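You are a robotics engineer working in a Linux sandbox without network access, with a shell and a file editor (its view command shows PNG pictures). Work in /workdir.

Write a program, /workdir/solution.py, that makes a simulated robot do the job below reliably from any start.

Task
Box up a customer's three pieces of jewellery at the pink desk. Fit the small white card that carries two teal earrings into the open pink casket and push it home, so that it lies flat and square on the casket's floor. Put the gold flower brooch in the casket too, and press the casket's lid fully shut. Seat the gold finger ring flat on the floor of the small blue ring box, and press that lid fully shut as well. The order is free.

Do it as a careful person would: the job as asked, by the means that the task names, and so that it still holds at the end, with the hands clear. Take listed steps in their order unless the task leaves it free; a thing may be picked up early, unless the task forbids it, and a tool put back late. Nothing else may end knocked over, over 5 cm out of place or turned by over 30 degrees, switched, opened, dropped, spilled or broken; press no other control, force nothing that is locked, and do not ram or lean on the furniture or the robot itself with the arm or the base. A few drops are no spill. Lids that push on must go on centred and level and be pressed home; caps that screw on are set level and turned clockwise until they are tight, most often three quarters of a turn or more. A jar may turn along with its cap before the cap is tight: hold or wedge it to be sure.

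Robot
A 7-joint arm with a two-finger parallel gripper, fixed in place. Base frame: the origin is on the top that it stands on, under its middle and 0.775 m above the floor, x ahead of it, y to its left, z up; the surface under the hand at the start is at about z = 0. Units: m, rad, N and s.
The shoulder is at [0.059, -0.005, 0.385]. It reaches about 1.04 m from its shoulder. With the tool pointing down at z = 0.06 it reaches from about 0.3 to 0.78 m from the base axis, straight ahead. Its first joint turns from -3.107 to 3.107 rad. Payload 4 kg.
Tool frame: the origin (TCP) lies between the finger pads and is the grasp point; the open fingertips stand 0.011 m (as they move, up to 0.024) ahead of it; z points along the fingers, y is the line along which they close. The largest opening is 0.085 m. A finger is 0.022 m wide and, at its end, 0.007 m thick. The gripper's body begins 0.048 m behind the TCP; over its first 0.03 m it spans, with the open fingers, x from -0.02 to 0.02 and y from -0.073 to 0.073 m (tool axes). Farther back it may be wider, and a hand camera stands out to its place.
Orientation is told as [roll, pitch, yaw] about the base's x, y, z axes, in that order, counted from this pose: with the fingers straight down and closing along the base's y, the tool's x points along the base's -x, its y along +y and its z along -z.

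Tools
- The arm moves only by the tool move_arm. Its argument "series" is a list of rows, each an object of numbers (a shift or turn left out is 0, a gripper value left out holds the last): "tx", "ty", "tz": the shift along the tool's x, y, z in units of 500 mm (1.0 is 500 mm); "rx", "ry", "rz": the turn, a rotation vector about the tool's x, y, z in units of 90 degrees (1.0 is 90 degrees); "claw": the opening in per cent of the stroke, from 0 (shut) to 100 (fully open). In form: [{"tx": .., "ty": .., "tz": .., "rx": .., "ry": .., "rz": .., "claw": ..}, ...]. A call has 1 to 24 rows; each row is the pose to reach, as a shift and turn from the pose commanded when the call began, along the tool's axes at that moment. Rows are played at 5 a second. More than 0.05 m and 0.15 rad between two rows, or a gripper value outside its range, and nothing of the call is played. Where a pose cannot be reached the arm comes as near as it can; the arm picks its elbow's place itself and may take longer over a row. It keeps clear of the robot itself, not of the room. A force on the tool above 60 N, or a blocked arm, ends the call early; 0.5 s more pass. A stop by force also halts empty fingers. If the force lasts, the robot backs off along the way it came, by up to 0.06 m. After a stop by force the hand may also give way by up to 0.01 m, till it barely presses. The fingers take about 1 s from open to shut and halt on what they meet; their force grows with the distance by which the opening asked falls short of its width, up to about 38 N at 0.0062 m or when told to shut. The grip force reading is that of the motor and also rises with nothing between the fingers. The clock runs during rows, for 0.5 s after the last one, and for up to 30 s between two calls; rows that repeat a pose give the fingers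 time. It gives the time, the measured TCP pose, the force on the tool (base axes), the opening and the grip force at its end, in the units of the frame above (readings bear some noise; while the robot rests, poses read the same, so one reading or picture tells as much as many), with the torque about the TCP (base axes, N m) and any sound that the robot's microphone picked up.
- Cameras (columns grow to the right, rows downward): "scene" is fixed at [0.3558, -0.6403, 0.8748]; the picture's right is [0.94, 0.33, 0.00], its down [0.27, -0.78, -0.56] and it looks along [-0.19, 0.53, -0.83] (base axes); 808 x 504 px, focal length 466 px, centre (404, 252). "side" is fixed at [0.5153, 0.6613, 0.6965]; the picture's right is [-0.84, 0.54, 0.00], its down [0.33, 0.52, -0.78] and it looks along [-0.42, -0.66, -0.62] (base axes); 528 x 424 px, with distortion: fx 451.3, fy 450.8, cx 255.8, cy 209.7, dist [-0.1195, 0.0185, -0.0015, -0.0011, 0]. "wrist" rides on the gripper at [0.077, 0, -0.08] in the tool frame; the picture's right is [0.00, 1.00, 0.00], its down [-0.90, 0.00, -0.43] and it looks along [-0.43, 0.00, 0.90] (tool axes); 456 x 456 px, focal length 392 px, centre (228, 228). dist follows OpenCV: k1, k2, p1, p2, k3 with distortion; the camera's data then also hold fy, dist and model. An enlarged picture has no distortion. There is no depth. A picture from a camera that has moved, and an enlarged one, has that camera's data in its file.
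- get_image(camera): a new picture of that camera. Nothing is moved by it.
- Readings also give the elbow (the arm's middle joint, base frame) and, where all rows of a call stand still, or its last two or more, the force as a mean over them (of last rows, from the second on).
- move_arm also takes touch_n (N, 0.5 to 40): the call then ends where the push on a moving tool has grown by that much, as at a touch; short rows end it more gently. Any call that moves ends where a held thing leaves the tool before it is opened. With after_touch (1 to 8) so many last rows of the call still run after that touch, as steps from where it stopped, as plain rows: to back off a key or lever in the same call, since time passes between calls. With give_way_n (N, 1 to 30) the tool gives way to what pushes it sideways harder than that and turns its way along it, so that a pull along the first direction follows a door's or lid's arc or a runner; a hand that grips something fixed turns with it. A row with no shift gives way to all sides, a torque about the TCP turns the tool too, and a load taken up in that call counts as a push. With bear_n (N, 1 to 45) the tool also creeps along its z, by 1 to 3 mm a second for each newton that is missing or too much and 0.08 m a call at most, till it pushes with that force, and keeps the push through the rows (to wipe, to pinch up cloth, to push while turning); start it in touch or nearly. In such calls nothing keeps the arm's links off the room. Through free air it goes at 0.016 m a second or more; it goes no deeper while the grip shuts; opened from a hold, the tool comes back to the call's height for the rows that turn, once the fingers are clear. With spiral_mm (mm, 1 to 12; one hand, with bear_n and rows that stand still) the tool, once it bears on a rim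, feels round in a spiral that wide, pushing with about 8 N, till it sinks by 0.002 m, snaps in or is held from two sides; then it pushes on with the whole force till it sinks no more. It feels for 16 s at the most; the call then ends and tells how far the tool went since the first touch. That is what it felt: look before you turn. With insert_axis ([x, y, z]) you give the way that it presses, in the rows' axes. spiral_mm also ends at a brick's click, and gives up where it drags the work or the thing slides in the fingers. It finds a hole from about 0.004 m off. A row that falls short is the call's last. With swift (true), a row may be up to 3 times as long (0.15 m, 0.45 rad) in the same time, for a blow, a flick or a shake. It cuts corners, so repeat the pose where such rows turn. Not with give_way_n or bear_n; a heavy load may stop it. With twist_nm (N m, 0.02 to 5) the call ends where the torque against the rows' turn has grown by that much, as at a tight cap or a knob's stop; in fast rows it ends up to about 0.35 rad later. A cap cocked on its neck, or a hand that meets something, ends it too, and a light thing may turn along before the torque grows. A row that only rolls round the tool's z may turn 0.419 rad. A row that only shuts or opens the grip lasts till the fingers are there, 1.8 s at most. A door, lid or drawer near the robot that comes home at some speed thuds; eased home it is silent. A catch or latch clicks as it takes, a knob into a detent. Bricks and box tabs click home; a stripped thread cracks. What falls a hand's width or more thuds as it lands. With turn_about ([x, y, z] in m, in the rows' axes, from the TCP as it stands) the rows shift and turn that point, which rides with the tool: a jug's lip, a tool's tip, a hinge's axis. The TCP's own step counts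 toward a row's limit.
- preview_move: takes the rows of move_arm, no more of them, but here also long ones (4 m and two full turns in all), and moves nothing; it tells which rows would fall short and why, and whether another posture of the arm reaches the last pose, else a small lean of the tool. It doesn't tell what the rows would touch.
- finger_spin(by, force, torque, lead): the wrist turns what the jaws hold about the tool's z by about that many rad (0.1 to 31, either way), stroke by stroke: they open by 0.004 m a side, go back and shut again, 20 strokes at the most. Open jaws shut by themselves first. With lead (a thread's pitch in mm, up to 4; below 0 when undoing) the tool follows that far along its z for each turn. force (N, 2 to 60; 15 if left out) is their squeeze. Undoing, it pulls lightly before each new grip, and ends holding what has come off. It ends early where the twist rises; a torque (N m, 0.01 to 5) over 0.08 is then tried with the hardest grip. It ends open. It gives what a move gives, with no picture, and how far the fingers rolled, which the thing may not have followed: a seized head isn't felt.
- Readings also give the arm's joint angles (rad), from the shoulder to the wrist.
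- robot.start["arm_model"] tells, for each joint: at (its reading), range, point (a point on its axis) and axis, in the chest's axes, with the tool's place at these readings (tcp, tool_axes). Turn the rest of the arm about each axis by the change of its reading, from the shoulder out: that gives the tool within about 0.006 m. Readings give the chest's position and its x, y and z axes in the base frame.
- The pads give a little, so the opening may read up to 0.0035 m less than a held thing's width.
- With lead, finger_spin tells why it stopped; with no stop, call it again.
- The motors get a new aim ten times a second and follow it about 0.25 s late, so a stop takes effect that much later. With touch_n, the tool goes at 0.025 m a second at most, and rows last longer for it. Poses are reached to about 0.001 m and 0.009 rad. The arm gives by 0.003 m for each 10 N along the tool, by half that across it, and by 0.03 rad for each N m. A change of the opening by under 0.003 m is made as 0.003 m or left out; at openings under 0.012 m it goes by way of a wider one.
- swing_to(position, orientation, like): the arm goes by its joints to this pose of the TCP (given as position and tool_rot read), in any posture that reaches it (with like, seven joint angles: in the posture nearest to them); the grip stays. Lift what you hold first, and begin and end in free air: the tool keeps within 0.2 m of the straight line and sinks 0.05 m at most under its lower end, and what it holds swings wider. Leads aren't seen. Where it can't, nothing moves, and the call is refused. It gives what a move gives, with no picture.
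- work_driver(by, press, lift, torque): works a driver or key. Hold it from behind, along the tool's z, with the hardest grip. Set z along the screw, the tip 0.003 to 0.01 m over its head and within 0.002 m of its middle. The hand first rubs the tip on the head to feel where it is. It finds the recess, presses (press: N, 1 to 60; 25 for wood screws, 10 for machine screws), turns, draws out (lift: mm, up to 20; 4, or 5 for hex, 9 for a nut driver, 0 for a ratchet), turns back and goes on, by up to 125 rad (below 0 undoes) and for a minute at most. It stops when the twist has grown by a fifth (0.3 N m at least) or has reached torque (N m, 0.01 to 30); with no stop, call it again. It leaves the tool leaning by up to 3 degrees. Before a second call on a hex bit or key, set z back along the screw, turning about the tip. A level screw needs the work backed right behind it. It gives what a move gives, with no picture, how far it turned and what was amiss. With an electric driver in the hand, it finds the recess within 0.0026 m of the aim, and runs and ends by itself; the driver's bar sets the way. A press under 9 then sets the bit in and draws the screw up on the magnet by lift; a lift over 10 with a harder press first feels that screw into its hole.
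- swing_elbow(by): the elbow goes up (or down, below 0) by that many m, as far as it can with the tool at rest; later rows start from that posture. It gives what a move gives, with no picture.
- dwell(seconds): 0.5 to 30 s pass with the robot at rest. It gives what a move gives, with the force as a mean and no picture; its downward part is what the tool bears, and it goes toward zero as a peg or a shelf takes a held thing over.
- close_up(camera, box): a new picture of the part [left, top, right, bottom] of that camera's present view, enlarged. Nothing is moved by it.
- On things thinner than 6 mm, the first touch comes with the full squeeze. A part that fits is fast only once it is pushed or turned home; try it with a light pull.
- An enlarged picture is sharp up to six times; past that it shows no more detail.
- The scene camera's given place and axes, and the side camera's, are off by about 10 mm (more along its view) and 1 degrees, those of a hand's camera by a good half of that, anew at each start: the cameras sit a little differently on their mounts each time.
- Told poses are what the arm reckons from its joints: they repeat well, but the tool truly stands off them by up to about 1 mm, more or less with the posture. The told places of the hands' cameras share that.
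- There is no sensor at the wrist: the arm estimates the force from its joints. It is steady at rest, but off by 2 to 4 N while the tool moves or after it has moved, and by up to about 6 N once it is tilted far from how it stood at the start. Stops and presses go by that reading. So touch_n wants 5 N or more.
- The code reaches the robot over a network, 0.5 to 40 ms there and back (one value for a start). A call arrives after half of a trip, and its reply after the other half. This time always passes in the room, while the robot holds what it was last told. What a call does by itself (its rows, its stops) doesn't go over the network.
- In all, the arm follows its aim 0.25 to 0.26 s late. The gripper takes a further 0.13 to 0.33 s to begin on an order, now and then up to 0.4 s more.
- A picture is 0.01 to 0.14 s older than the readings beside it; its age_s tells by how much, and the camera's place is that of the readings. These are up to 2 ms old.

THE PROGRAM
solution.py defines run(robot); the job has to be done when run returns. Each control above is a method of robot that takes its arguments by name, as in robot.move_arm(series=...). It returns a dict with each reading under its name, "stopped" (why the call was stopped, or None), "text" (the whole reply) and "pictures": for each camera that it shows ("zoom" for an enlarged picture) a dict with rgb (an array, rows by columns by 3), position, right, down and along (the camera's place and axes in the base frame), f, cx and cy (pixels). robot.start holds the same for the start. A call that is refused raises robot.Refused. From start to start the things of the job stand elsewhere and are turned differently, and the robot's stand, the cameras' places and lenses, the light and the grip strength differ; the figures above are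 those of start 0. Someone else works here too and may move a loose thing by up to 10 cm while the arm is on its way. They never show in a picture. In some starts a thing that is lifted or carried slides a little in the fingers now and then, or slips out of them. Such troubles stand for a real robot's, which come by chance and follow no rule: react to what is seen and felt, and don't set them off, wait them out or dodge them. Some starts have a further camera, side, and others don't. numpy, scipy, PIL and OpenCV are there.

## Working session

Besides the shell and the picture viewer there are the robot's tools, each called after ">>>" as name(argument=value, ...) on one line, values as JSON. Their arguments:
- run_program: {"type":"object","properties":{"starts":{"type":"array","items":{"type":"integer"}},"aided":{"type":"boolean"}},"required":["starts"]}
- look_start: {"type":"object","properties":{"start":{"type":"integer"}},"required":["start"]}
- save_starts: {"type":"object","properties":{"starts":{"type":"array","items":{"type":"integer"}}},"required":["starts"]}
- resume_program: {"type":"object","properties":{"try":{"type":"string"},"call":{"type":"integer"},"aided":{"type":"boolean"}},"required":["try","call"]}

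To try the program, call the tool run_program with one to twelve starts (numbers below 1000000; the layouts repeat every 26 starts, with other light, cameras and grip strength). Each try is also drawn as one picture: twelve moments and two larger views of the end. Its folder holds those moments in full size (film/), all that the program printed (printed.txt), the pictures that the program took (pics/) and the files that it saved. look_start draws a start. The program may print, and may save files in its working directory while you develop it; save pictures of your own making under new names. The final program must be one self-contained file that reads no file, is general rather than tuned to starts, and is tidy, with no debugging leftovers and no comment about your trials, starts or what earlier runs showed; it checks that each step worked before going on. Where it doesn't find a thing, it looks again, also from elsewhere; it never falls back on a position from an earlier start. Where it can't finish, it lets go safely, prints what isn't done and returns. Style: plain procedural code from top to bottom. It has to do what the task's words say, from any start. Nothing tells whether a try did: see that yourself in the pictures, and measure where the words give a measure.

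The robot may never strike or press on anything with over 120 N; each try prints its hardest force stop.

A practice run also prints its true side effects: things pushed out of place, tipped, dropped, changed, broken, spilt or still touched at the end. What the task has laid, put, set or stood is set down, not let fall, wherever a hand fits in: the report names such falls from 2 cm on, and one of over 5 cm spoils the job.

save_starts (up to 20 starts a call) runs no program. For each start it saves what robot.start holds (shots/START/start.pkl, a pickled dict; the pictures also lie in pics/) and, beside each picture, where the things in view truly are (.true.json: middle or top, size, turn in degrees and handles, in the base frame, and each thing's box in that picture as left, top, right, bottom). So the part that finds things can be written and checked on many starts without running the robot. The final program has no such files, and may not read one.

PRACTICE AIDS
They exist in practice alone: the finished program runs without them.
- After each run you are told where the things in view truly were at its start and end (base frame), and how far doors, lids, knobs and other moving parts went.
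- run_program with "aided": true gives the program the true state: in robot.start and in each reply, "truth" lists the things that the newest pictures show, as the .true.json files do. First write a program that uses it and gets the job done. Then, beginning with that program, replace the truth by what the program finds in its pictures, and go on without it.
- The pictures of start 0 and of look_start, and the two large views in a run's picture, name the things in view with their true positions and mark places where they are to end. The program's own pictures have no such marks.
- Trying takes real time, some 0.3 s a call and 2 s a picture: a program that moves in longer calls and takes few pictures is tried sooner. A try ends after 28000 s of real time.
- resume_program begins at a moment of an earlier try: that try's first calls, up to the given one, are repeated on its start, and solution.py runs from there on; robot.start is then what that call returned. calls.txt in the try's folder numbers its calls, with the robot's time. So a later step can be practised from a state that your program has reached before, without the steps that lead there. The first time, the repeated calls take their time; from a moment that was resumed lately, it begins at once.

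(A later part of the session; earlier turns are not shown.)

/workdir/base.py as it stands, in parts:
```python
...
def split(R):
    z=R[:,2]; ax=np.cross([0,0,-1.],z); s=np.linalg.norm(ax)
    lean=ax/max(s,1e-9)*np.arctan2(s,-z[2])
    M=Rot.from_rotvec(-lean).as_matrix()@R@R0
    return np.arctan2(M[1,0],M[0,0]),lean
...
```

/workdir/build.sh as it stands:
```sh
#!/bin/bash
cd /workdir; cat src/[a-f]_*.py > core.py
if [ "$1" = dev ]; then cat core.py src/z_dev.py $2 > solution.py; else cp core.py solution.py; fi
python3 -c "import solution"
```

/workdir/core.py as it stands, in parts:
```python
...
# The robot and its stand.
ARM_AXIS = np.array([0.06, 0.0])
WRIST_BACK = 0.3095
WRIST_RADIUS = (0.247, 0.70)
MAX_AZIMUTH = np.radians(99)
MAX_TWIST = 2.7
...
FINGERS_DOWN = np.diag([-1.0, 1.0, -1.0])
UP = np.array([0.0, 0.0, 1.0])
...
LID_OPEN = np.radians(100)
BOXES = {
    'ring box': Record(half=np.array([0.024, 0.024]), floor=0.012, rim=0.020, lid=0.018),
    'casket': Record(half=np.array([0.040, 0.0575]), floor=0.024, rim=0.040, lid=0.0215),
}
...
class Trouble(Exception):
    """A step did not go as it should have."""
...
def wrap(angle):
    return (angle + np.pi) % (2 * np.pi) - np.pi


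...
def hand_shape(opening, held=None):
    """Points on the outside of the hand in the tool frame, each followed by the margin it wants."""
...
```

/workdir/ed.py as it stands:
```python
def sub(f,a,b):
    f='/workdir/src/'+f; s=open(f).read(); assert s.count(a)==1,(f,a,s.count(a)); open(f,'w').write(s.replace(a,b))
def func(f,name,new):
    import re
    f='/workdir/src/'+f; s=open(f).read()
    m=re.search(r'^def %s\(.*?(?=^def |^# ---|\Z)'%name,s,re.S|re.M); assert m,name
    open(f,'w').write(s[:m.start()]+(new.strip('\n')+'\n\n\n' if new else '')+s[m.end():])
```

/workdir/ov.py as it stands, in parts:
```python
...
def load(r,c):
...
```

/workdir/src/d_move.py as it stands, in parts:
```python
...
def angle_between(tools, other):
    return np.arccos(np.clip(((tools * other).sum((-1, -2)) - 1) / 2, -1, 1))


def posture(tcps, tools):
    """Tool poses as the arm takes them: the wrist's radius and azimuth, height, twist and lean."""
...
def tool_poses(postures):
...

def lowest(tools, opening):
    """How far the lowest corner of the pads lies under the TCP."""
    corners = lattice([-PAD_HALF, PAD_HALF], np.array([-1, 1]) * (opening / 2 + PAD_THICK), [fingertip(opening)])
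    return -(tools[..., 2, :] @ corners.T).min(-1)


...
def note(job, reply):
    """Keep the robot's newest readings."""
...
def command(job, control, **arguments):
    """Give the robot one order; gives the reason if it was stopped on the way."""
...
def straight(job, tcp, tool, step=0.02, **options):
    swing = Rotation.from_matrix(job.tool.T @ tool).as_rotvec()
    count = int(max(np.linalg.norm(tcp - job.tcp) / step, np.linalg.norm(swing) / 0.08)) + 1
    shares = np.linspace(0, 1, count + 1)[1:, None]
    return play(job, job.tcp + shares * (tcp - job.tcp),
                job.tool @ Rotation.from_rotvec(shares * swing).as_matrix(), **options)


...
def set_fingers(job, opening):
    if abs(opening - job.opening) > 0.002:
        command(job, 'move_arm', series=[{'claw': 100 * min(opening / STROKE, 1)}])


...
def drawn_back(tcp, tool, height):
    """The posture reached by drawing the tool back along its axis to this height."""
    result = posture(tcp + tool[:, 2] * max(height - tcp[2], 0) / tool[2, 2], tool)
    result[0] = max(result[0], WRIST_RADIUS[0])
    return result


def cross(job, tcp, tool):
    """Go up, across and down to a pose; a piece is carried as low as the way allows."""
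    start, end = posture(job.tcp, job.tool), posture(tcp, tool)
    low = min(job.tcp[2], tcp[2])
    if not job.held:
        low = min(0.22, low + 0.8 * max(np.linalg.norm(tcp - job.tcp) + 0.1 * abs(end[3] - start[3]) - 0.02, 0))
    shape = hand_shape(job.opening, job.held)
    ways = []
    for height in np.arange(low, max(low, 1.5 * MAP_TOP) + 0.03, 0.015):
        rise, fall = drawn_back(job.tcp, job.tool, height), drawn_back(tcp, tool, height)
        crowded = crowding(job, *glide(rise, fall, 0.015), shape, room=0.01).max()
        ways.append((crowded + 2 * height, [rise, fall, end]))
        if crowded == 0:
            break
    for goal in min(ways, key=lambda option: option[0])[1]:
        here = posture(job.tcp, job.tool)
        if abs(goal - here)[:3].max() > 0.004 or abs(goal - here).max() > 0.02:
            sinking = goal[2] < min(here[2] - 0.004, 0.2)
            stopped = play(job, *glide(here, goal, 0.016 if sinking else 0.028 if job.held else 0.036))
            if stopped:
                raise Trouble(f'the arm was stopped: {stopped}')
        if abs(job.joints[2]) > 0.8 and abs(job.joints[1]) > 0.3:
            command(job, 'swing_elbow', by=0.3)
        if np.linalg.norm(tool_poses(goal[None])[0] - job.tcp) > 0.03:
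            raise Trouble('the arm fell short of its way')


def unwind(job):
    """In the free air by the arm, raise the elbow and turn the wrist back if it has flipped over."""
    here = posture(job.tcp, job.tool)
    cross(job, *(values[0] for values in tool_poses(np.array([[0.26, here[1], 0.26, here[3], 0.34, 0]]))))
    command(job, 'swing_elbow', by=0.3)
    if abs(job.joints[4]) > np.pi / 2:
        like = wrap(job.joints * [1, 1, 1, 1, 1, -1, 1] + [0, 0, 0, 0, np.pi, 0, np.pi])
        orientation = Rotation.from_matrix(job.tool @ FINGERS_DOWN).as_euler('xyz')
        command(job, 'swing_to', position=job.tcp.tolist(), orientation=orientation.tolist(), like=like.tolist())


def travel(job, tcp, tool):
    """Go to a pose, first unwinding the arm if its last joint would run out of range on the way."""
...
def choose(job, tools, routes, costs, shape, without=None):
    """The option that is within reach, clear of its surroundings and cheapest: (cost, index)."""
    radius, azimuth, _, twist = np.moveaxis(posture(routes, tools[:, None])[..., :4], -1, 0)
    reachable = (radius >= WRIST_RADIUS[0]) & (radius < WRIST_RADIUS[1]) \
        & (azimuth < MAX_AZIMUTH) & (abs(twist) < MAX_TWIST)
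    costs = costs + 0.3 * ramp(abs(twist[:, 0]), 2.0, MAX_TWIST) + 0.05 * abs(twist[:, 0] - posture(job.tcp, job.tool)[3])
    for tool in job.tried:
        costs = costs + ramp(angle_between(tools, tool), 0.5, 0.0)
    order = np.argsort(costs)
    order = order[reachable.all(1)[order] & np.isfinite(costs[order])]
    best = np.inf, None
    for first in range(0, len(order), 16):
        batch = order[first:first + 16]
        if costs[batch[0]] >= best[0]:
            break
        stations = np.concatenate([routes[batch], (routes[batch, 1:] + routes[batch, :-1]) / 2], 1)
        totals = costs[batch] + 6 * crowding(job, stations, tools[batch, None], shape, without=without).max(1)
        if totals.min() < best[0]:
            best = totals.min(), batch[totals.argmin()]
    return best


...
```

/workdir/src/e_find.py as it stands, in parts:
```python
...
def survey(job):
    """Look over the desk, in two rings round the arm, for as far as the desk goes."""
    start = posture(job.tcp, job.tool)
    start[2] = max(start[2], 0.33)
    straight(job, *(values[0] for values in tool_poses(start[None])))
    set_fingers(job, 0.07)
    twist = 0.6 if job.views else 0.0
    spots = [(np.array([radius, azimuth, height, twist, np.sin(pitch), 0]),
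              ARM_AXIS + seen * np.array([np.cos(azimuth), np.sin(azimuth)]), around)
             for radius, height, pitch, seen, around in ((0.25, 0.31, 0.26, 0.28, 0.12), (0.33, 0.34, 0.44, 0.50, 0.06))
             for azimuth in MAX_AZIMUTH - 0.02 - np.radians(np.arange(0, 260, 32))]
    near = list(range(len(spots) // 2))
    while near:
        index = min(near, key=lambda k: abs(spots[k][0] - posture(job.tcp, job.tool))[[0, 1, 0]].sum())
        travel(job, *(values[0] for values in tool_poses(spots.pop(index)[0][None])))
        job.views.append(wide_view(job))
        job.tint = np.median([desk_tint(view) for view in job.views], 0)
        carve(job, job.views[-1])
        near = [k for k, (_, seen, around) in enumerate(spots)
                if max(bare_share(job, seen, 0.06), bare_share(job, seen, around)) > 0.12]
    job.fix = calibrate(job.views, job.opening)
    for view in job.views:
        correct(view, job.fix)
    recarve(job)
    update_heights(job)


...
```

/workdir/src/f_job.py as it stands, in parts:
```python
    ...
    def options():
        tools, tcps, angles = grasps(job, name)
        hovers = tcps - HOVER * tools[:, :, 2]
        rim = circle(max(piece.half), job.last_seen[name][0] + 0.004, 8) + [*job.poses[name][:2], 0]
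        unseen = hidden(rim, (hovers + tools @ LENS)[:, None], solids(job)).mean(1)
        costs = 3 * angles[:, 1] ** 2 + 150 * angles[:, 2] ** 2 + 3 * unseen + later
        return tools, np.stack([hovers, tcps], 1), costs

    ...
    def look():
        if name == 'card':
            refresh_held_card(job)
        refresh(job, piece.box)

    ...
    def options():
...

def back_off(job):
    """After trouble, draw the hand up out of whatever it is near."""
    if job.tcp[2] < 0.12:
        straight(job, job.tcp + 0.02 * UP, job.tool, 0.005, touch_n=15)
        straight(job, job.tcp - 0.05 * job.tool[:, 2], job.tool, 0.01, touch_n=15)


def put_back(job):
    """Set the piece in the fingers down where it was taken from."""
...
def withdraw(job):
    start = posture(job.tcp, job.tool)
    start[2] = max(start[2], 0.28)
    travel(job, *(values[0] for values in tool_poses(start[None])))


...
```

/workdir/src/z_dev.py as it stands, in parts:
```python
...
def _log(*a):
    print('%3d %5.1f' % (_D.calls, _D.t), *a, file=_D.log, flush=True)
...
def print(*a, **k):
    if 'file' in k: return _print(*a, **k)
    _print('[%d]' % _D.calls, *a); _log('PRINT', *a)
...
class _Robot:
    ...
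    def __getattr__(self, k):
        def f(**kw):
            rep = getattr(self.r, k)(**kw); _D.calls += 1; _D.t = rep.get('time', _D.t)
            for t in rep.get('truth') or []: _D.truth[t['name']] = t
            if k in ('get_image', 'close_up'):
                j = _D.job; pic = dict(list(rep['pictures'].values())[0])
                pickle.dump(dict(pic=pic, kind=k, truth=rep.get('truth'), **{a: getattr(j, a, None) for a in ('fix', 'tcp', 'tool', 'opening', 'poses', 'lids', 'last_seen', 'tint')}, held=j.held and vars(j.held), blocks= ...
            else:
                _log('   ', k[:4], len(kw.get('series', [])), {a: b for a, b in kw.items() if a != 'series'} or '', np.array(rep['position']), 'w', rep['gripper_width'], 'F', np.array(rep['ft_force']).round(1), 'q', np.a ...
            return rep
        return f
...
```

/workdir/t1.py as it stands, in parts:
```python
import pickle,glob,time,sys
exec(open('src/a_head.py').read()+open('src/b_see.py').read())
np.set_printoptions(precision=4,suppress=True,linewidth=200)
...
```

>>> resume_program(try="016_start22", call=144)

```text
start 22: the program ran to its end; ended at 216 s after 26 calls; force stops 0; side effects: none; picture: runs/019_start22/film.png
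truly, at the start (base frame, m): drop earring card middle [0.005, -0.189, 0.005], turned -87.0 degrees; pink trinket casket top [0.13, -0.27, 0.024], turned -90.0 degrees; flower brooch middle [0.234, -0.117, 0.005], turned 170.0 degrees; pink trinket casket lid middle [0.193, -0.27, 0.078], turned to 100.0 degrees (shut 0.0, open 100.0); finger ring middle [0.018, -0.326, 0.003], turned -45.0 degrees; blue ring box top [0.15, -0.42, 0.012], turned 180.0 degrees; blue ring box lid middle [0.15, -0.46, 0.043], turned to 100.0 degrees (shut 0.0, open 100.0); hand gel cap middle [0.324, -0.48, 0.097], turned 180.0 degrees; marker cap middle [0.432, -0.271, 0.164], turned 180.0 degrees; rose picture tile middle [0.253, -0.576, 0.14], turned -172.0 degrees; wire bead necklace middle [0.433, -0.476, 0.163], turned 110.0 degrees; owl picture tile middle [0.143, -0.576, 0.14], turned 177.0 degrees; wire bead necklace middle [0.403, -0.54, 0.163], turned -160.0 degrees; wire bead necklace middle [0.423, -0.533, 0.172], turned -160.0 degrees; card terminal middle [0.28, -0.345, 0.021], turned -172.0 degrees; card terminal ok key middle [0.253, -0.297, 0.02], slid to -0.0 (shut 0.0, open 0.003)
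truly, at the end (base frame, m): drop earring card middle [0.005, -0.189, 0.005], turned -87.0 degrees; pink trinket casket top [0.13, -0.27, 0.024], turned -90.0 degrees; flower brooch middle [0.134, -0.235, 0.029], turned 67.0 degrees; pink trinket casket lid middle [0.193, -0.27, 0.078], turned to 100.0 degrees (shut 0.0, open 100.0); finger ring middle [0.149, -0.421, 0.015], turned 0.0 degrees; blue ring box top [0.15, -0.42, 0.012], turned 180.0 degrees; blue ring box lid middle [0.15, -0.42, 0.033], turned to -0.0 degrees (shut 0.0, open 100.0); trinket casket middle [0.13, -0.27, 0.02], turned -90.0 degrees; card terminal ok key middle [0.253, -0.297, 0.02], slid to -0.0 (shut 0.0, open 0.003); ring box middle [0.15, -0.42, 0.01], turned 180.0 degrees; card terminal middle [0.28, -0.345, 0.021], turned -172.0 degrees; size marker middle [0.326, -0.256, 0.009], turned -130.0 degrees; size marker middle [0.34, -0.303, 0.009], turned -160.0 degrees; marker cap middle [0.432, -0.271, 0.164], turned 180.0 degrees; hand gel cap middle [0.324, -0.48, 0.097], turned 180.0 degrees; owl picture tile middle [0.143, -0.576, 0.14], turned 177.0 degrees
truly, parts that move: pink trinket casket lid turns from 0 (shut) to 100 (open) degrees: 100 at the start, 100 to 100 on the way, 100 at the end; blue ring box lid turns from 0 (shut) to 100 (open) degrees: 100 at the start, -0 to 100 on the way, -0 at the end; card terminal ok key slides from 0 (shut) to 3 (open) mm: -0 at the start, -0 to -0 on the way, -0 at the end; cash register seven key slides from 0 (shut) to 3 (open) mm: -0 at the start, -0 to -0 on the way, -0 at the end; cash register four key slides from 0 (shut) to 3 (open) mm: -0 at the start, -0 to -0 on the way, -0 at the end; cash register one key slides from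 0 (shut) to 3 (open) mm: -0 at the start, -0 to -0 on the way, -0 at the end; cash register eight key slides from 0 (shut) to 3 (open) mm: -0 at the start, -0 to -0 on the way, -0 at the end; cash register five key slides from 0 (shut) to 3 (open) mm: -0 at the start, -0 to -0 on the way, -0 at the end
ast pose from here; it does with the tool turned by [0.17
0 [183.   0.  -5.] r 0.226 0.2s would fall short: row 1, 2 (row 1: joint 4 at its end (1 is at the shoulder); short by 0.02 m and 0.017 rad; no clear posture reaches the last pose from here; it does with the tool turned by [0.175, 0
0 [183.   0.   0.] r 0.199 0.2s would fall short: row 1, 2 (row 1: joint 4, 7 at its end (1 is at the shoulder); short by 0.081 m and 0.035 rad; no clear posture reaches the last pose from here; it does with the tool turned by [0.17
52 [183. -35.  -5.] r 0.333 0.1s every row is in reach
52 [183. -35.   0.] r 0.316 0.3s would fall short: row 2 (row 2: the arm would meet the robot's body; short by 0.045 m and 0.0 rad; no clear posture reaches the last pose from here; it does with the tool turned by [0.14, 0.192, 0.105
52 [183. -25.  -5.] r 0.296 0.1s every row is in reach
52 [183. -25.   0.] r 0.277 0.3s would fall short: row 2 (row 2: the arm would meet the robot's body; short by 0.037 m and 0.0 rad; no clear posture reaches the last pose from here; it does with the tool turned by [0.157, 0.192, 0.07
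52 [183. -15.  -5.] r 0.262 0.1s every row is in reach
52 [183. -15.   0.] r 0.240 0.3s would fall short: row 2 (row 2: the arm would meet the robot's body; short by 0.034 m and 0.0 rad; no clear posture reaches the last pose from here; it does with the tool turned by [0.175, 0.192, 0.05
52 [183. -10.  -5.] r 0.248 0.2s every row is in reach
52 [183. -10.   0.] r 0.224 0.3s would fall short: row 1, 2 (row 1: joint 4 at its end (1 is at the shoulder); short by 0.063 m and 0.052 rad; no clear posture reaches the last pose from here; it does with the tool turned by [0.175, 
52 [183.  -5.  -5.] r 0.236 0.5s every row is in reach
52 [183.  -5.   0.] r 0.210 0.2s would fall short: row 1, 2 (row 1: joint 4, 7 at its end (1 is at the shoulder); short by 0.079 m and 0.035 rad; no clear posture reaches the last pose from here; it does with the tool turned by [0.17
52 [183.   0.  -5.] r 0.226 0.2s would fall short: row 1, 2 (row 1: joint 4 at its end (1 is at the shoulder); short by 0.02 m and 0.017 rad; no clear posture reaches the last pose from here; it does with the tool turned by [0.175, 0
52 [183.   0.   0.] r 0.199 0.3s would fall short: row 1, 2 (row 1: joint 4, 7 at its end (1 is at the shoulder); short by 0.081 m and 0.035 rad; no clear posture reaches the last pose from here; it does with the tool turned by [0.17
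dict_keys(['stopped', 'text', 'would fall short', 'pictures'])
```

```bash
cd /workdir && awk '$1>=936' runs/016_start20/log.txt | sed -e 's/  */ /g' -e 's/stopped in row \([0-9]*\): the force on the tool changed.*/TOUCH\1/' -e 's/ F \[[^]]*\]//' | cut -c1-150 | tail -62
```

```text
953 1192.8 move 1 [ 0.2067 -0.1725 0.2198] w 0.0339 q [-1.11 0.35 0.38 2.39 -0.68 0.87 2.36] 
954 1196.0 move 10 [ 0.2768 -0.5052 0.2303] w 0.0339 q [-1.12 0.67 0.35 1.59 -0.69 0.91 2.31] 
956 1196.0 scan card score 1.09 [ 0.3444 -0.5216 5.6723] err [-1.6 0.4 1. ] z0.005
956 1196.0 scan card score 1.09 [ 0.3444 -0.5216 5.6723] err [-1.6 0.4 1. ] z0.005
956 1196.0 edges card crisp 0.78 moved [ 1.3 -0.5 -0.2] err [-0.4 -0.1 0.8] z0.005
956 1196.0 >> pick card
956 1196.0 choose 0.74 own 0.31 crowd [0. 0.] head -35 pitch -15 roll -0 r 0.661 az -59 tw 23
957 1199.2 move 11 [ 0.3808 -0.5484 0.2199] w 0.0339 q [-0.87 1.24 0.74 0.4 -0.55 1.82 0.54] 
958 1201.5 move 9 [ 0.354 -0.5266 0.0903] w 0.0339 q [-0.78 1.28 0.73 0.84 -0.58 1.42 0.68] 
959 1202.6 move 1 [ 0.3541 -0.5266 0.0903] w 0.0441 q [-0.78 1.28 0.73 0.84 -0.58 1.42 0.68] 
960 1202.6 scan card score 1.07 [ 0.3456 -0.5201 5.5851] err [-0.4 1.9 -4. ] z0.005
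960 1202.6 edges card crisp 0.75 moved [ 1.3 -1.6 4.4] err [0.9 0.3 0.4] z0.005
961 1203.5 move 1 [ 0.355 -0.5274 0.0912] w 0.0441 q [-0.78 1.28 0.73 0.83 -0.58 1.43 0.66] 
962 1206.6 move 13 {'touch_n': 8} [ 0.3419 -0.518 0.0325] w 0.0441 q [-0.77 1.35 0.73 0.9 -0.62 1.32 0.7 ] 
963 1209.7 move 12 {'touch_n': 6} [ 0.3413 -0.5185 0.0263] w 0.0441 q [-0.77 1.35 0.72 0.91 -0.62 1.3 0.7 ] TOUCH12
964 1210.4 move 1 [ 0.3409 -0.517 0.0282] w 0.0441 q [-0.76 1.35 0.72 0.92 -0.61 1.3 0.7 ] 
965 1211.7 move 1 [ 0.3409 -0.517 0.0281] w 0.0301 q [-0.76 1.35 0.72 0.92 -0.61 1.3 0.7 ] 
966 1213.6 move 7 [ 0.354 -0.5271 0.0911] w 0.0301 q [-0.78 1.29 0.73 0.82 -0.58 1.44 0.66] 
966 1213.6 >> place card
966 1213.6 choose 0.03 own 0.00 crowd [0. 0. 0.] head 45 pitch -15 roll -0 r 0.307 az -9 tw 54
967 1217.2 move 11 [ 0.388 -0.5526 0.2549] w 0.0301 q [-0.97 1.31 0.87 0.04 -0.76 2.04 0.42] 
968 1218.0 swin 0 {'by': 0.3} [ 0.388 -0.5526 0.2548] w 0.0301 q [-0.97 1.31 0.87 0.04 -0.76 2.04 0.42] 
968 1218.0 PRINT pack: the arm fell short of its way
968 1218.0 >> back_off
968 1218.0 >> put_back
969 1218.9 swin 0 {'by': 0.3} [ 0.3879 -0.5526 0.2548] w 0.0301 q [-0.97 1.31 0.87 0.04 -0.76 2.04 0.42] 
970 1221.8 move 11 [ 0.3421 -0.5162 0.0935] w 0.0301 q [-0.71 1.28 0.88 0.94 -0.7 1.42 0.77] 
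971 1223.7 swin 0 {'by': 0.3} [ 0.3419 -0.5164 0.0935] w 0.0301 q [-0.91 1.18 0.29 0.93 -0.16 1.3 0.5 ] 
972 1229.2 move 23 {'touch_n': 6} [ 0.3407 -0.517 0.0284] w 0.0301 q [-0.91 1.28 0.28 0.91 -0.17 1.21 0.49] TOUCH23
973 1230.3 dwel 0 {'seconds': 0.6} [ 0.3407 -0.5171 0.0284] w 0.0301 q [-0.91 1.28 0.28 0.91 -0.17 1.21 0.49] 
974 1231.8 move 4 {'touch_n': 6} [ 0.3409 -0.5172 0.0283] w 0.0301 q [-0.91 1.28 0.28 0.91 -0.17 1.21 0.49] TOUCH4
975 1232.9 dwel 0 {'seconds': 0.6} [ 0.3409 -0.5173 0.0284] w 0.0301 q [-0.91 1.28 0.28 0.91 -0.17 1.21 0.49] 
976 1234.3 move 1 [ 0.3404 -0.5169 0.0282] w 0.0339 q [-0.91 1.28 0.28 0.91 -0.17 1.21 0.49] 
977 1236.8 move 9 [ 0.3405 -0.5173 0.093 ] w 0.0339 q [-0.91 1.18 0.29 0.92 -0.15 1.3 0.5 ] 
977 1236.8 >> find casket
977 1236.8 choose 0.08 own 0.00 crowd [0.] head 60 pitch 15 roll -0 r 0.264 az -49 tw 109
978 1239.5 move 8 [ 0.3833 -0.545 0.28 ] w 0.0339 q [-0.97 1.25 0.29 0.12 -0.16 2.02 0.43] 
978 1239.5 PRINT pack: the arm fell short of its way
978 1239.5 >> back_off
978 1239.5 >> find casket
978 1239.5 choose 0.08 own 0.00 crowd [0.] head 60 pitch 15 roll -0 r 0.264 az -49 tw 109
979 1240.3 move 3 [ 0.3835 -0.5451 0.2813] w 0.0339 q [-0.97 1.25 0.29 0.12 -0.16 2.02 0.43] 
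979 1240.3 PRINT pack: the arm fell short of its way
979 1240.3 >> back_off
979 1240.3 >> find casket
979 1240.3 choose 0.08 own 0.00 crowd [0.] head 60 pitch 15 roll -0 r 0.264 az -49 tw 109
980 1241.1 move 3 [ 0.3835 -0.545 0.281 ] w 0.0339 q [-0.97 1.25 0.29 0.12 -0.16 2.02 0.43] 
980 1241.1 PRINT pack: the arm fell short of its way
980 1241.1 >> back_off
980 1241.1 >> find casket
980 1241.1 choose 0.08 own 0.00 crowd [0.] head 60 pitch 15 roll -0 r 0.264 az -49 tw 109
981 1241.8 move 3 [ 0.3835 -0.545 0.2811] w 0.0339 q [-0.97 1.25 0.29 0.12 -0.16 2.02 0.43] 
981 1241.8 PRINT pack: the arm fell short of its way
981 1241.8 >> back_off
981 1241.8 >> find casket
981 1241.8 choose 0.08 own 0.00 crowd [0.] head 60 pitch 15 roll -0 r 0.264 az -49 tw 109
982 1242.6 move 3 [ 0.3835 -0.5451 0.2811] w 0.0339 q [-0.97 1.25 0.29 0.12 -0.16 2.02 0.43] 
982 1242.6 PRINT pack: the arm fell short of its way
982 1242.6 >> back_off
982 1242.6 >> withdraw
982 1242.6 PRINT Not done: the ring is not packed; the ring box is not shut; the card is not packed; the casket is not shut.
982 1242.6 real 1873s
```

```bash
cd /workdir && python3 - <<'E'
from ed import *
sub('a_head.py','''ARM_AXIS = np.array([0.06, 0.0])
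WRIST_BACK = 0.3095
WRIST_RADIUS = (0.247, 0.70)
''','''ARM_AXIS = np.array([0.06, 0.0])
SHOULDER_HEIGHT = 0.385
WRIST_BACK, WRIST_NEAREST, WRIST_REACH = 0.3095, 0.247, 0.70
''')
sub('d_move.py','''def lowest(tools, opening):''','''def farthest(height):
    """The wrist's greatest radius with the TCP at this height."""
    return np.sqrt(WRIST_REACH ** 2 - (height + WRIST_BACK - SHOULDER_HEIGHT) ** 2)


def lowest(tools, opening):''')
sub('d_move.py',"    result[0] = max(result[0], WRIST_RADIUS[0])\n","    result[0] = np.clip(result[0], WRIST_NEAREST, farthest(result[2]))\n")
sub('d_move.py','''    radius, azimuth, _, twist = np.moveaxis(posture(routes, tools[:, None])[..., :4], -1, 0)
    reachable = (radius >= WRIST_RADIUS[0]) & (radius < WRIST_RADIUS[1]) \\
''','''    radius, azimuth, height, twist = np.moveaxis(posture(routes, tools[:, None])[..., :4], -1, 0)
    reachable = (radius >= WRIST_NEAREST) & (radius < farthest(height)) \\
''')
func('d_move.py','play','''def rows_for(job, tcps, tools):
    """Poses as the rows of a move from where the tool is."""
    shifts = (tcps - job.tcp) @ job.tool / 0.5
    turns = Rotation.from_matrix(job.tool.T @ tools).as_rotvec() / (np.pi / 2)
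    return [dict(zip(('tx', 'ty', 'tz', 'rx', 'ry', 'rz'), row)) for row in np.c_[shifts, turns].tolist()]


def can_reach(job, tcp, tool):
    """Whether some posture of the arm takes this pose without meeting the robot's own body."""
    reply = job.robot.preview_move(series=rows_for(job, tcp[None], tool[None]))
    return 'no clear posture' not in reply['text']


def play(job, tcps, tools, **options):
    """Move through these poses; gives the reason if the move was stopped on the way."""
    for first in range(0, len(tcps), 24):
        rows = rows_for(job, tcps[first:first + 24], tools[first:first + 24])
        stopped = command(job, 'move_arm', series=rows, **options)
        if stopped:
            return stopped
    return None
''')
func('d_move.py','unwind','''def unwind(job):
    """In the free air by the arm, raise the elbow and turn back a shoulder or wrist that has flipped over."""
    here = posture(job.tcp, job.tool)
    cross(job, *(values[0] for values in tool_poses(np.array([[0.26, here[1], 0.26, here[3], 0.34, 0]]))))
    command(job, 'swing_elbow', by=0.3)
    for flipped, first in ((2, 0), (4, 4)):
        if abs(job.joints[flipped]) > np.pi / 2:
            like = job.joints.copy()
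            like[first:first + 3] = wrap(like[first:first + 3] * [1, -1, 1] + [np.pi, 0, np.pi])
            orientation = Rotation.from_matrix(job.tool @ FINGERS_DOWN).as_euler('xyz')
            command(job, 'swing_to', position=job.tcp.tolist(), orientation=orientation.tolist(), like=like.tolist())
''')
func('d_move.py','line_up','''def choose_route(job, tools, routes, costs, shape, without):
    """The index of the best route whose lowest point the arm can take."""
    costs = costs.copy()
    for _ in range(40):
        index = choose(job, tools, routes, costs, shape, without)[1]
        if index is None:
            break
        if can_reach(job, min(routes[index], key=lambda tcp: tcp[2]) - 0.005 * UP, tools[index]):
            return index
        costs[index] = np.inf
    raise Trouble('no way of holding the hand is within reach')


def line_up(job, options, opening, look, without=None):
    """Go to the start of the best route and look again there, until the route holds good."""
    for _ in range(4):
        tools, routes, costs = options()
        index = choose_route(job, tools, routes, costs, hand_shape(opening, job.held), without)
        job.chosen = tools[index]
        travel(job, routes[index, 0], tools[index])
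        if not job.held:
            set_fingers(job, opening)
        look()
        tool, route = (values[index] for values in options()[:2])
        if np.linalg.norm(route[0] - job.tcp) < 0.006 and angle_between(tool, job.tool) < 0.1:
            straight(job, route[0], tool)
            return route, tool
    raise Trouble('things did not stay where they were seen')
''')
func('f_job.py','back_off','''def back_off(job):
    """After trouble, draw the hand up out of whatever it is near, and unwind the arm if it is twisted."""
    if job.tcp[2] < 0.12:
        straight(job, job.tcp + 0.02 * UP, job.tool, 0.005, touch_n=15)
        straight(job, job.tcp - 0.05 * job.tool[:, 2], job.tool, 0.01, touch_n=15)
    if abs(job.joints[[2, 4]]).max() > 2.0:
        unwind(job)
''')
sub('z_dev.py',"            else:\n                _log('   ', k[:4]","            elif k == 'preview_move':\n                _log('  preview', rep['text'][:150].replace('\\n', ' '))\n            else:\n                _log('   ', k[:4]")
E
grep -n WRIST_RADIUS src/*.py *.py | grep -v "core.py\|solution.py"; ./build.sh; cat > t8.py <<'E'

def run(robot):
    import pickle
    m = pickle.load(open('/workdir/runs/016_start20/map.pkl', 'rb'))
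    job = Record(robot=robot, held=None, poses=m['poses'], lids={n: LID_OPEN for n in BOXES}, heights=m['heights'])
    note(job, robot.start)
    print(job.joints, job.tcp)
    back_off(job)
    print(job.joints, job.tcp)
E
cat core.py t8.py > solution.py; python3 -c "
import pickle; m=pickle.load(open('/workdir/runs/016_start20/map.pkl','rb')); print(m['poses'])"; awk '{for(i=1;i<=NF;i++) if($i=="q"){s=$0; sub(/.* q \[/,"",s); split(s,a," "); if(a[3]>2.2||a[3]<-2.2){print $1, s; exit}}}' runs/016_start20/log.txt
```

```text
{'brooch': array([ 0.26346988, -0.07705342,  0.        ])}
904  1.91 -0.74  2.87  0.96  0.18  1.46  0.39]  
```

```bash
cd /workdir && awk '$1>=893 && $1<=906' runs/016_start20/log.txt | sed -e 's/  */ /g' -e 's/ F \[[^]]*\]//' | cut -c1-150; sed -i "s/poses=m\['poses'\]/poses={'casket': np.array([0.283, -0.099, 0.785])}/" solution.py
```

```text
893 1078.8 scan brooch score 0.92 [ 0.2913 -0.1017 0. ] err [ 3.3 -0.7 139. ] z0.029
894 1078.8 edges casket crisp 0.65 moved [ 0.8 0.9 -0.5] err [ 2.5 0.1 -0.4] z0.024
895 1079.7 move 1 [ 0.316 -0.1235 0.1164] w 0.0 q [ 0.06 0.65 0.59 2.37 -0.83 0.36 -1.13] 
896 1083.6 move 17 {'touch_n': 7} [ 0.3168 -0.1237 0.0501] w 0.0 q [-0.3 0.82 0.09 2.37 -1.07 -0.01 -0.93] 
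897 1087.4 move 16 {'touch_n': 8} [ 0.283 -0.0917 0.0525] w 0.0 q [-0.44 0.84 -0.2 2.49 -1.01 -0.27 -1.06] 
898 1088.1 move 1 [ 0.2858 -0.0936 0.0519] w 0.0 q [-0.43 0.84 -0.18 2.48 -1.02 -0.25 -1.06] 
899 1090.0 move 7 [ 0.2857 -0.0937 0.117 ] w 0.0 q [ 0.08 0.61 0.52 2.49 -1. 0.26 -1.01] 
899 1090.0 >> lies_well brooch
900 1090.0 scan brooch score 0.96 [ 0.2635 -0.0771 0. ] err [ 2.5 -2.1 146. ] z0.029
901 1090.0 edges casket crisp 0.67 moved [-0.3 -0.8 0.5] err [ 2.2 -0.7 0.1] z0.024
901 1090.0 >> pick card
901 1090.0 choose 0.42 own 0.29 crowd [0. 0.] head -36 pitch 0 roll -0 r 0.592 az -61 tw 26
902 1092.7 move 7 [ 0.3005 -0.0801 0.3549] w 0.0 q [ 1.46 0.24 1.98 2.1 -0.15 1.17 -1.76] 
903 1096.7 move 16 [ 0.3432 -0.5202 0.3539] w 0.0 q [ 1.6 -1. 1.83 0.98 0.96 1.7 -0.02] 
904 1099.4 swin 0 {'by': 0.3} [ 0.3437 -0.5204 0.354 ] w 0.0 q [ 1.91 -0.74 2.87 0.96 0.18 1.46 0.39] 
905 1103.5 move 17 [ 0.3425 -0.5205 0.0904] w 0.0 q [ 1.81 -1.06 2.7 1.3 0.51 0.9 0.15] 
906 1104.5 swin 0 {'by': 0.3} [ 0.3427 -0.5208 0.0909] w 0.0 q [ 1.86 -1.04 2.8 1.3 0.39 0.87 0.22] 
```

>>> resume_program(try="016_start20", call=925)

```text
start 20: the program crashed; ended at 1143 s after 7 calls; force stops 0; side effects: blue ring box was pushed out of place; sale earrings is still touched; blue ring box was dropped, not set down; picture: runs/020_start20/film.png
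truly, at the start (base frame, m): drop earring card middle [0.345, -0.523, 0.005], turned -126.0 degrees; pink trinket casket top [0.283, -0.099, 0.024], turned -45.0 degrees; flower brooch middle [0.22, 0.172, 0.005], turned -145.0 degrees; pink trinket casket lid middle [0.327, -0.055, 0.078], turned to 100.0 degrees (shut 0.0, open 100.0); finger ring middle [0.288, -0.209, 0.003], turned -122.0 degrees; blue ring box top [0.403, -0.191, 0.012], turned -135.0 degrees; blue ring box lid middle [0.431, -0.219, 0.043], turned to 100.0 degrees (shut 0.0, open 100.0); rose picture tile middle [0.586, -0.229, 0.14], turned -127.0 degrees; owl picture tile middle [0.509, -0.306, 0.14], turned -138.0 degrees; wire bead necklace middle [0.667, -0.097, 0.163], turned -115.0 degrees; hand gel cap middle [0.569, -0.11, 0.097], turned -135.0 degrees; wire bead necklace middle [0.676, -0.077, 0.172], turned -115.0 degrees; wire bead necklace middle [0.643, -0.03, 0.163], turned 155.0 degrees; cash register seven key middle [0.53, -0.403, 0.155], slid to -0.0 (shut 0.0, open 0.003); lace box lid middle [0.492, -0.306, 0.082], turned -133.0 degrees; wire bead necklace middle [0.7, -0.026, 0.181], turned 65.0 degrees
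truly, at the end (base frame, m): drop earring card middle [0.394, -0.16, 0.238], turned 133.0 degrees; pink trinket casket top [0.283, -0.099, 0.024], turned -45.0 degrees; flower brooch middle [0.261, -0.075, 0.029], turned 124.0 degrees; pink trinket casket lid middle [0.327, -0.055, 0.078], turned to 100.0 degrees (shut 0.0, open 100.0); finger ring middle [0.11, 0.146, 0.015], turned -94.0 degrees; blue ring box lid middle [0.147, 0.154, 0.048], turned to 72.2 degrees (shut 0.0, open 100.0); owl picture tile middle [0.509, -0.306, 0.14], turned -138.0 degrees; rose picture tile middle [0.586, -0.229, 0.14], turned -127.0 degrees; hand gel cap middle [0.569, -0.11, 0.097], turned -135.0 degrees; lace box lid middle [0.492, -0.306, 0.082], turned -133.0 degrees; church picture tile middle [0.431, -0.384, 0.14], turned -133.0 degrees; card terminal middle [0.442, -0.046, 0.021], turned -127.0 degrees; card terminal ok key middle [0.389, -0.031, 0.02], slid to -0.0 (shut 0.0, open 0.003); trinket casket middle [0.283, -0.099, 0.02], turned -45.0 degrees; hand gel bottle middle [0.569, -0.11, 0.05], turned -135.0 degrees; lace-covered box middle [0.492, -0.306, 0.041], turned -133.0 degrees
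truly, parts that move: pink trinket casket lid turns from 0 (shut) to 100 (open) degrees: 100 at the start, 100 to 100 on the way, 100 at the end; blue ring box lid turns from 0 (shut) to 100 (open) degrees: 100 at the start, 72.2 to 100 on the way, 72.2 at the end; cash register seven key slides from 0 (shut) to 3 (open) mm: -0 at the start, -0 to -0 on the way, -0 at the end; card terminal ok key slides from 0 (shut) to 3 (open) mm: -0 at the start, -0 to -0 on the way, -0 at the end; cash register four key slides from 0 (shut) to 3 (open) mm: -0 at the start, -0 to -0 on the way, -0 at the end; cash register one key slides from 0 (shut) to 3 (open) mm: -0 at the start, -0 to -0 on the way, -0 at the end; pink desk middle drawer slides from 0 (shut) to 220 (open) mm: 0 at the start, 0 to 0 on the way, 0 at the end; pink desk upper left drawer slides from 0 (shut) to 220 (open) mm: 0 at the start, 0 to 0 on the way, 0 at the end
[ 2.578 -0.707  3.081  2.436  1.171  0.04  -3.021] [ 0.3048 -0.1098  0.0813]
Traceback (most recent call last):
  File "solution.py", line 595, in command
    stopped = note(job, getattr(job.robot, control)(**arguments))
                        ~~~~~~~~~~~~~~~~~~~~~~~~~~~^^^^^^^^^^^^^
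Refused: it found no way there; nothing moved

During handling of the above exception, another exception occurred:

Traceback (most recent call last):
  File "solution.py", line 1320, in run
    back_off(job)
    ~~~~~~~~^^^^^
  File "solution.py", line 1251, in back_off
    unwind(job)
    ~~~~~~^^^^^
  File "solution.py", line 707, in unwind
    command(job, 'swing_to', position=job.tcp.tolist(), orientation=orientation.tolist(), like=like.tolist())
    ~~~~~~~^^^^^^^^^^^^^^^^^^^^^^^^^^^^^^^^^^^^^^^^^^^^^^^^^^^^^^^^^^^^^^^^^^^^^^^^^^^^^^^^^^^^^^^^^^^^^^^^^^
  File "solution.py", line 597, in command
    raise Trouble(f'{control} was refused: {refusal}')
<run_path>.Trouble: swing_to was refused: it found no way there; nothing moved
```

```bash
cd /workdir && cat > qs.py <<'E'
import re,glob,numpy as np,sys
for f in sorted(sum([glob.glob('runs/%s*/log.txt'%a) for a in sys.argv[1:]],[])):
    Q=[(int(m[1]),float(m[2].split()[2]),*map(float,m[3].split())) for m in re.finditer(r'^ *(\d+) .*? \[([^\]]*)\] w .* q \[([^\]]*)\]',open(f).read(),re.M)]
    if not Q: continue
    Q=np.array(Q); i=abs(Q[:,4]).argmax(); j=abs(Q[:,6]).argmax()
    print(f[5:-8],'q3 %.2f at %d (q2 %.2f z %.2f)'%(Q[i,4],Q[i,0],Q[i,3],Q[i,1]),'q5 %.2f at %d'%(Q[j,6],Q[j,0]),'q7 %.2f'%abs(Q[:,8]).max(),'zmax late %.2f'%Q[Q[:,0]>45,1].max(),'unwinds',open(f).read().count('>> unwind'))
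E
python3 qs.py 011 013 015 016
```

```text
011_start1 q3 -1.25 at 147 (q2 0.63 z 0.22) q5 -3.04 at 161 q7 2.40 zmax late 0.28 unwinds 0
011_start2 q3 -1.22 at 22 (q2 0.10 z 0.31) q5 -1.76 at 106 q7 2.82 zmax late 0.28 unwinds 0
011_start25 q3 -0.78 at 21 (q2 0.04 z 0.31) q5 1.22 at 69 q7 2.35 zmax late 0.29 unwinds 0
011_start5 q3 -1.21 at 30 (q2 0.09 z 0.31) q5 -1.99 at 166 q7 2.49 zmax late 0.28 unwinds 0
013_start0 q3 -1.32 at 165 (q2 1.04 z 0.22) q5 -3.06 at 537 q7 2.98 zmax late 0.33 unwinds 3
013_start3 q3 0.91 at 1 (q2 0.48 z 0.35) q5 -0.87 at 197 q7 2.82 zmax late 0.38 unwinds 0
013_start4 q3 -1.21 at 21 (q2 0.10 z 0.31) q5 -1.66 at 111 q7 2.49 zmax late 0.28 unwinds 0
013_start6 q3 -1.20 at 19 (q2 0.09 z 0.31) q5 1.71 at 123 q7 2.44 zmax late 0.28 unwinds 0
013_start7 q3 1.13 at 68 (q2 0.77 z 0.22) q5 -1.73 at 134 q7 2.44 zmax late 0.28 unwinds 0
013_start8 q3 -1.57 at 120 (q2 1.20 z 0.22) q5 -1.84 at 281 q7 3.06 zmax late 0.37 unwinds 3
015_start0 q3 -1.00 at 21 (q2 0.06 z 0.31) q5 -0.96 at 199 q7 2.56 zmax late 0.30 unwinds 1
015_start11 q3 -1.23 at 19 (q2 0.11 z 0.31) q5 -2.22 at 139 q7 2.58 zmax late 0.29 unwinds 0
015_start12 q3 1.11 at 38 (q2 0.39 z 0.23) q5 -1.87 at 137 q7 2.52 zmax late 0.28 unwinds 1
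015_start13 q3 1.33 at 25 (q2 -0.08 z 0.31) q5 -1.78 at 144 q7 2.68 zmax late 0.28 unwinds 0
015_start15 q3 -1.34 at 24 (q2 0.15 z 0.31) q5 -1.06 at 152 q7 2.34 zmax late 0.28 unwinds 0
015_start16 q3 0.93 at 101 (q2 0.38 z 0.22) q5 -0.89 at 215 q7 2.47 zmax late 0.31 unwinds 1
015_start8 q3 -1.34 at 26 (q2 0.16 z 0.31) q5 -2.00 at 128 q7 2.48 zmax late 0.28 unwinds 1
015_start9 q3 1.43 at 29 (q2 -0.11 z 0.31) q5 -0.86 at 147 q7 2.82 zmax late 0.31 unwinds 0
016_start17 q3 1.41 at 23 (q2 -0.12 z 0.31) q5 -1.12 at 94 q7 2.70 zmax late 0.30 unwinds 1
016_start18 q3 -1.27 at 26 (q2 0.11 z 0.31) q5 -1.11 at 96 q7 2.36 zmax late 0.28 unwinds 0
016_start20 q3 3.08 at 923 (q2 -0.68 z 0.09) q5 -1.25 at 886 q7 3.06 zmax late 0.39 unwinds 0
016_start21 q3 -1.26 at 32 (q2 0.12 z 0.31) q5 -2.03 at 148 q7 2.90 zmax late 0.28 unwinds 0
016_start22 q3 -1.36 at 22 (q2 0.14 z 0.31) q5 -3.00 at 295 q7 2.74 zmax late 0.28 unwinds 0
016_start23 q3 -0.98 at 68 (q2 0.75 z 0.22) q5 -2.82 at 66 q7 2.49 zmax late 0.28 unwinds 1
016_start24 q3 1.42 at 35 (q2 -0.13 z 0.31) q5 -3.02 at 186 q7 2.91 zmax late 0.28 unwinds 0
016_start9 q3 1.20 at 21 (q2 -0.04 z 0.31) q5 -1.99 at 123 q7 2.82 zmax late 0.37 unwinds 1
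```

```bash
cd /workdir && python3 - <<'E'
from ed import *
func('d_move.py','unwind','''def flip_back(job, first):
    """Take the same pose with three joints, the shoulder's or the wrist's, flipped over."""
    like = job.joints.copy()
    like[first:first + 3] = wrap(like[first:first + 3] * [1, -1, 1] + [np.pi, 0, np.pi])
    orientation = Rotation.from_matrix(job.tool @ FINGERS_DOWN).as_euler('xyz')
    command(job, 'swing_to', position=job.tcp.tolist(), orientation=orientation.tolist(), like=like.tolist())


def unwind(job):
    """In the free air by the arm, raise the elbow and turn back a shoulder or wrist that has flipped over."""
    _, azimuth, _, twist = posture(job.tcp, job.tool)[:4]
    if abs(job.joints[2]) > 2.0:
        cross(job, *tool_pose([0.26, azimuth, 0.337, twist, 0.34, 0]))
        flip_back(job, 0)
    cross(job, *tool_pose([0.26, azimuth, 0.26, twist, 0.34, 0]))
    command(job, 'swing_elbow', by=0.3)
    if abs(job.joints[4]) > np.pi / 2:
        flip_back(job, 4)
''')
sub('d_move.py','''def farthest(height):''','''def tool_pose(values):
    tcps, tools = tool_poses(np.array([values]))
    return tcps[0], tools[0]


def farthest(height):''')
sub('d_move.py',"np.linalg.norm(tool_poses(goal[None])[0] - job.tcp)","np.linalg.norm(tool_pose(goal)[0] - job.tcp)")
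sub('e_find.py',"straight(job, *(values[0] for values in tool_poses(start[None])))","straight(job, *tool_pose(start))")
sub('e_find.py',"travel(job, *(values[0] for values in tool_poses(spots.pop(index)[0][None])))","travel(job, *tool_pose(spots.pop(index)[0]))")
sub('f_job.py',"travel(job, *(values[0] for values in tool_poses(start[None])))","travel(job, *tool_pose(start))")
E
./build.sh; cat > t8.py <<'E'

def run(robot):
    import pickle
    np.set_printoptions(precision=2, suppress=True)
    m = pickle.load(open('/workdir/runs/016_start20/map.pkl', 'rb'))
    class R:
        Refused = robot.Refused
        def __getattr__(s, k):
            def f(**kw):
                r = getattr(robot, k)(**kw); print(k, np.array(r['position']), np.array(r['joint angles']), r['time'], kw.get('like', '') and np.array(kw['like'])); return r
            return f
    job = Record(robot=R(), held=None, poses={'casket': np.array([0.283, -0.099, 0.785])}, lids={n: LID_OPEN for n in BOXES}, heights=m['heights'])
    note(job, robot.start)
    try: back_off(job)
    except Trouble as t: print(t)
E
cat core.py t8.py > solution.py
```

```text
(no output)
```

>>> resume_program(try="016_start20", call=925)

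```text
start 20: the program ran to its end; ended at 1143 s after 6 calls; force stops 0; side effects: blue ring box was pushed out of place; sale earrings is still touched; blue ring box was dropped, not set down; picture: runs/021_start20/film.png
truly, at the start (base frame, m): drop earring card middle [0.345, -0.523, 0.005], turned -126.0 degrees; pink trinket casket top [0.283, -0.099, 0.024], turned -45.0 degrees; flower brooch middle [0.22, 0.172, 0.005], turned -145.0 degrees; pink trinket casket lid middle [0.327, -0.055, 0.078], turned to 100.0 degrees (shut 0.0, open 100.0); finger ring middle [0.288, -0.209, 0.003], turned -122.0 degrees; blue ring box top [0.403, -0.191, 0.012], turned -135.0 degrees; blue ring box lid middle [0.431, -0.219, 0.043], turned to 100.0 degrees (shut 0.0, open 100.0); rose picture tile middle [0.586, -0.229, 0.14], turned -127.0 degrees; owl picture tile middle [0.509, -0.306, 0.14], turned -138.0 degrees; wire bead necklace middle [0.667, -0.097, 0.163], turned -115.0 degrees; hand gel cap middle [0.569, -0.11, 0.097], turned -135.0 degrees; wire bead necklace middle [0.676, -0.077, 0.172], turned -115.0 degrees; wire bead necklace middle [0.643, -0.03, 0.163], turned 155.0 degrees; cash register seven key middle [0.53, -0.403, 0.155], slid to -0.0 (shut 0.0, open 0.003); lace box lid middle [0.492, -0.306, 0.082], turned -133.0 degrees; wire bead necklace middle [0.7, -0.026, 0.181], turned 65.0 degrees
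truly, at the end (base frame, m): drop earring card middle [0.394, -0.159, 0.315], turned 133.0 degrees; pink trinket casket top [0.283, -0.099, 0.024], turned -45.0 degrees; flower brooch middle [0.261, -0.075, 0.029], turned 124.0 degrees; pink trinket casket lid middle [0.327, -0.055, 0.078], turned to 100.0 degrees (shut 0.0, open 100.0); finger ring middle [0.11, 0.146, 0.015], turned -94.0 degrees; blue ring box lid middle [0.147, 0.154, 0.048], turned to 72.2 degrees (shut 0.0, open 100.0); owl picture tile middle [0.509, -0.306, 0.14], turned -138.0 degrees; rose picture tile middle [0.586, -0.229, 0.14], turned -127.0 degrees; hand gel cap middle [0.569, -0.11, 0.097], turned -135.0 degrees; church picture tile middle [0.431, -0.384, 0.14], turned -133.0 degrees; lace box lid middle [0.492, -0.306, 0.082], turned -133.0 degrees; wire bead necklace middle [0.643, -0.03, 0.163], turned 155.0 degrees; wire bead necklace middle [0.667, -0.097, 0.163], turned -115.0 degrees; card terminal middle [0.442, -0.046, 0.021], turned -127.0 degrees; card terminal ok key middle [0.389, -0.031, 0.02], slid to -0.0 (shut 0.0, open 0.003); cash register seven key middle [0.53, -0.403, 0.155], slid to -0.0 (shut 0.0, open 0.003)
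truly, parts that move: pink trinket casket lid turns from 0 (shut) to 100 (open) degrees: 100 at the start, 100 to 100 on the way, 100 at the end; blue ring box lid turns from 0 (shut) to 100 (open) degrees: 100 at the start, 72.2 to 100 on the way, 72.2 at the end; cash register seven key slides from 0 (shut) to 3 (open) mm: -0 at the start, -0 to -0 on the way, -0 at the end; card terminal ok key slides from 0 (shut) to 3 (open) mm: -0 at the start, -0 to -0 on the way, -0 at the end; pink desk middle drawer slides from 0 (shut) to 220 (open) mm: 0 at the start, 0 to 0 on the way, 0 at the end
move_arm [ 0.3  -0.11  0.1 ] [ 2.44 -0.65  2.9   2.44  1.04  0.17 -2.9 ] 1136.6 
move_arm [ 0.31 -0.11  0.15] [ 2.18 -0.53  2.54  2.42  0.8   0.41 -2.7 ] 1139.1 
move_arm [ 0.31 -0.11  0.22] [ 1.89 -0.37  2.2   2.34  0.49  0.65 -2.43] 1140.0 
swing_elbow [ 0.31 -0.11  0.22] [ 2.   -0.32  2.36  2.33  0.38  0.63 -2.3 ] 1141.1 
move_arm [ 0.39 -0.15  0.34] [ 1.61  0.04  2.15  2.19 -0.12  0.64 -1.75] 1142.7 
swing_to was refused: it found no way there; nothing moved
```

```bash
cd /workdir && cat >> solution.py <<'E'
    o = Rotation.from_matrix(job.tool @ FINGERS_DOWN).as_euler('xyz').tolist()
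    for share in (1.0, 0.5, 0.5, 1.0):
        like = job.joints.copy(); like[[0, 2]] -= share * like[2]
        try: command(job, 'swing_to', position=job.tcp.tolist(), orientation=o, like=like.tolist())
        except Trouble as t: print(share, t)
    for by in (-0.3, 0.3): command(job, 'swing_elbow', by=by)
E
```

```text
(no output)
```

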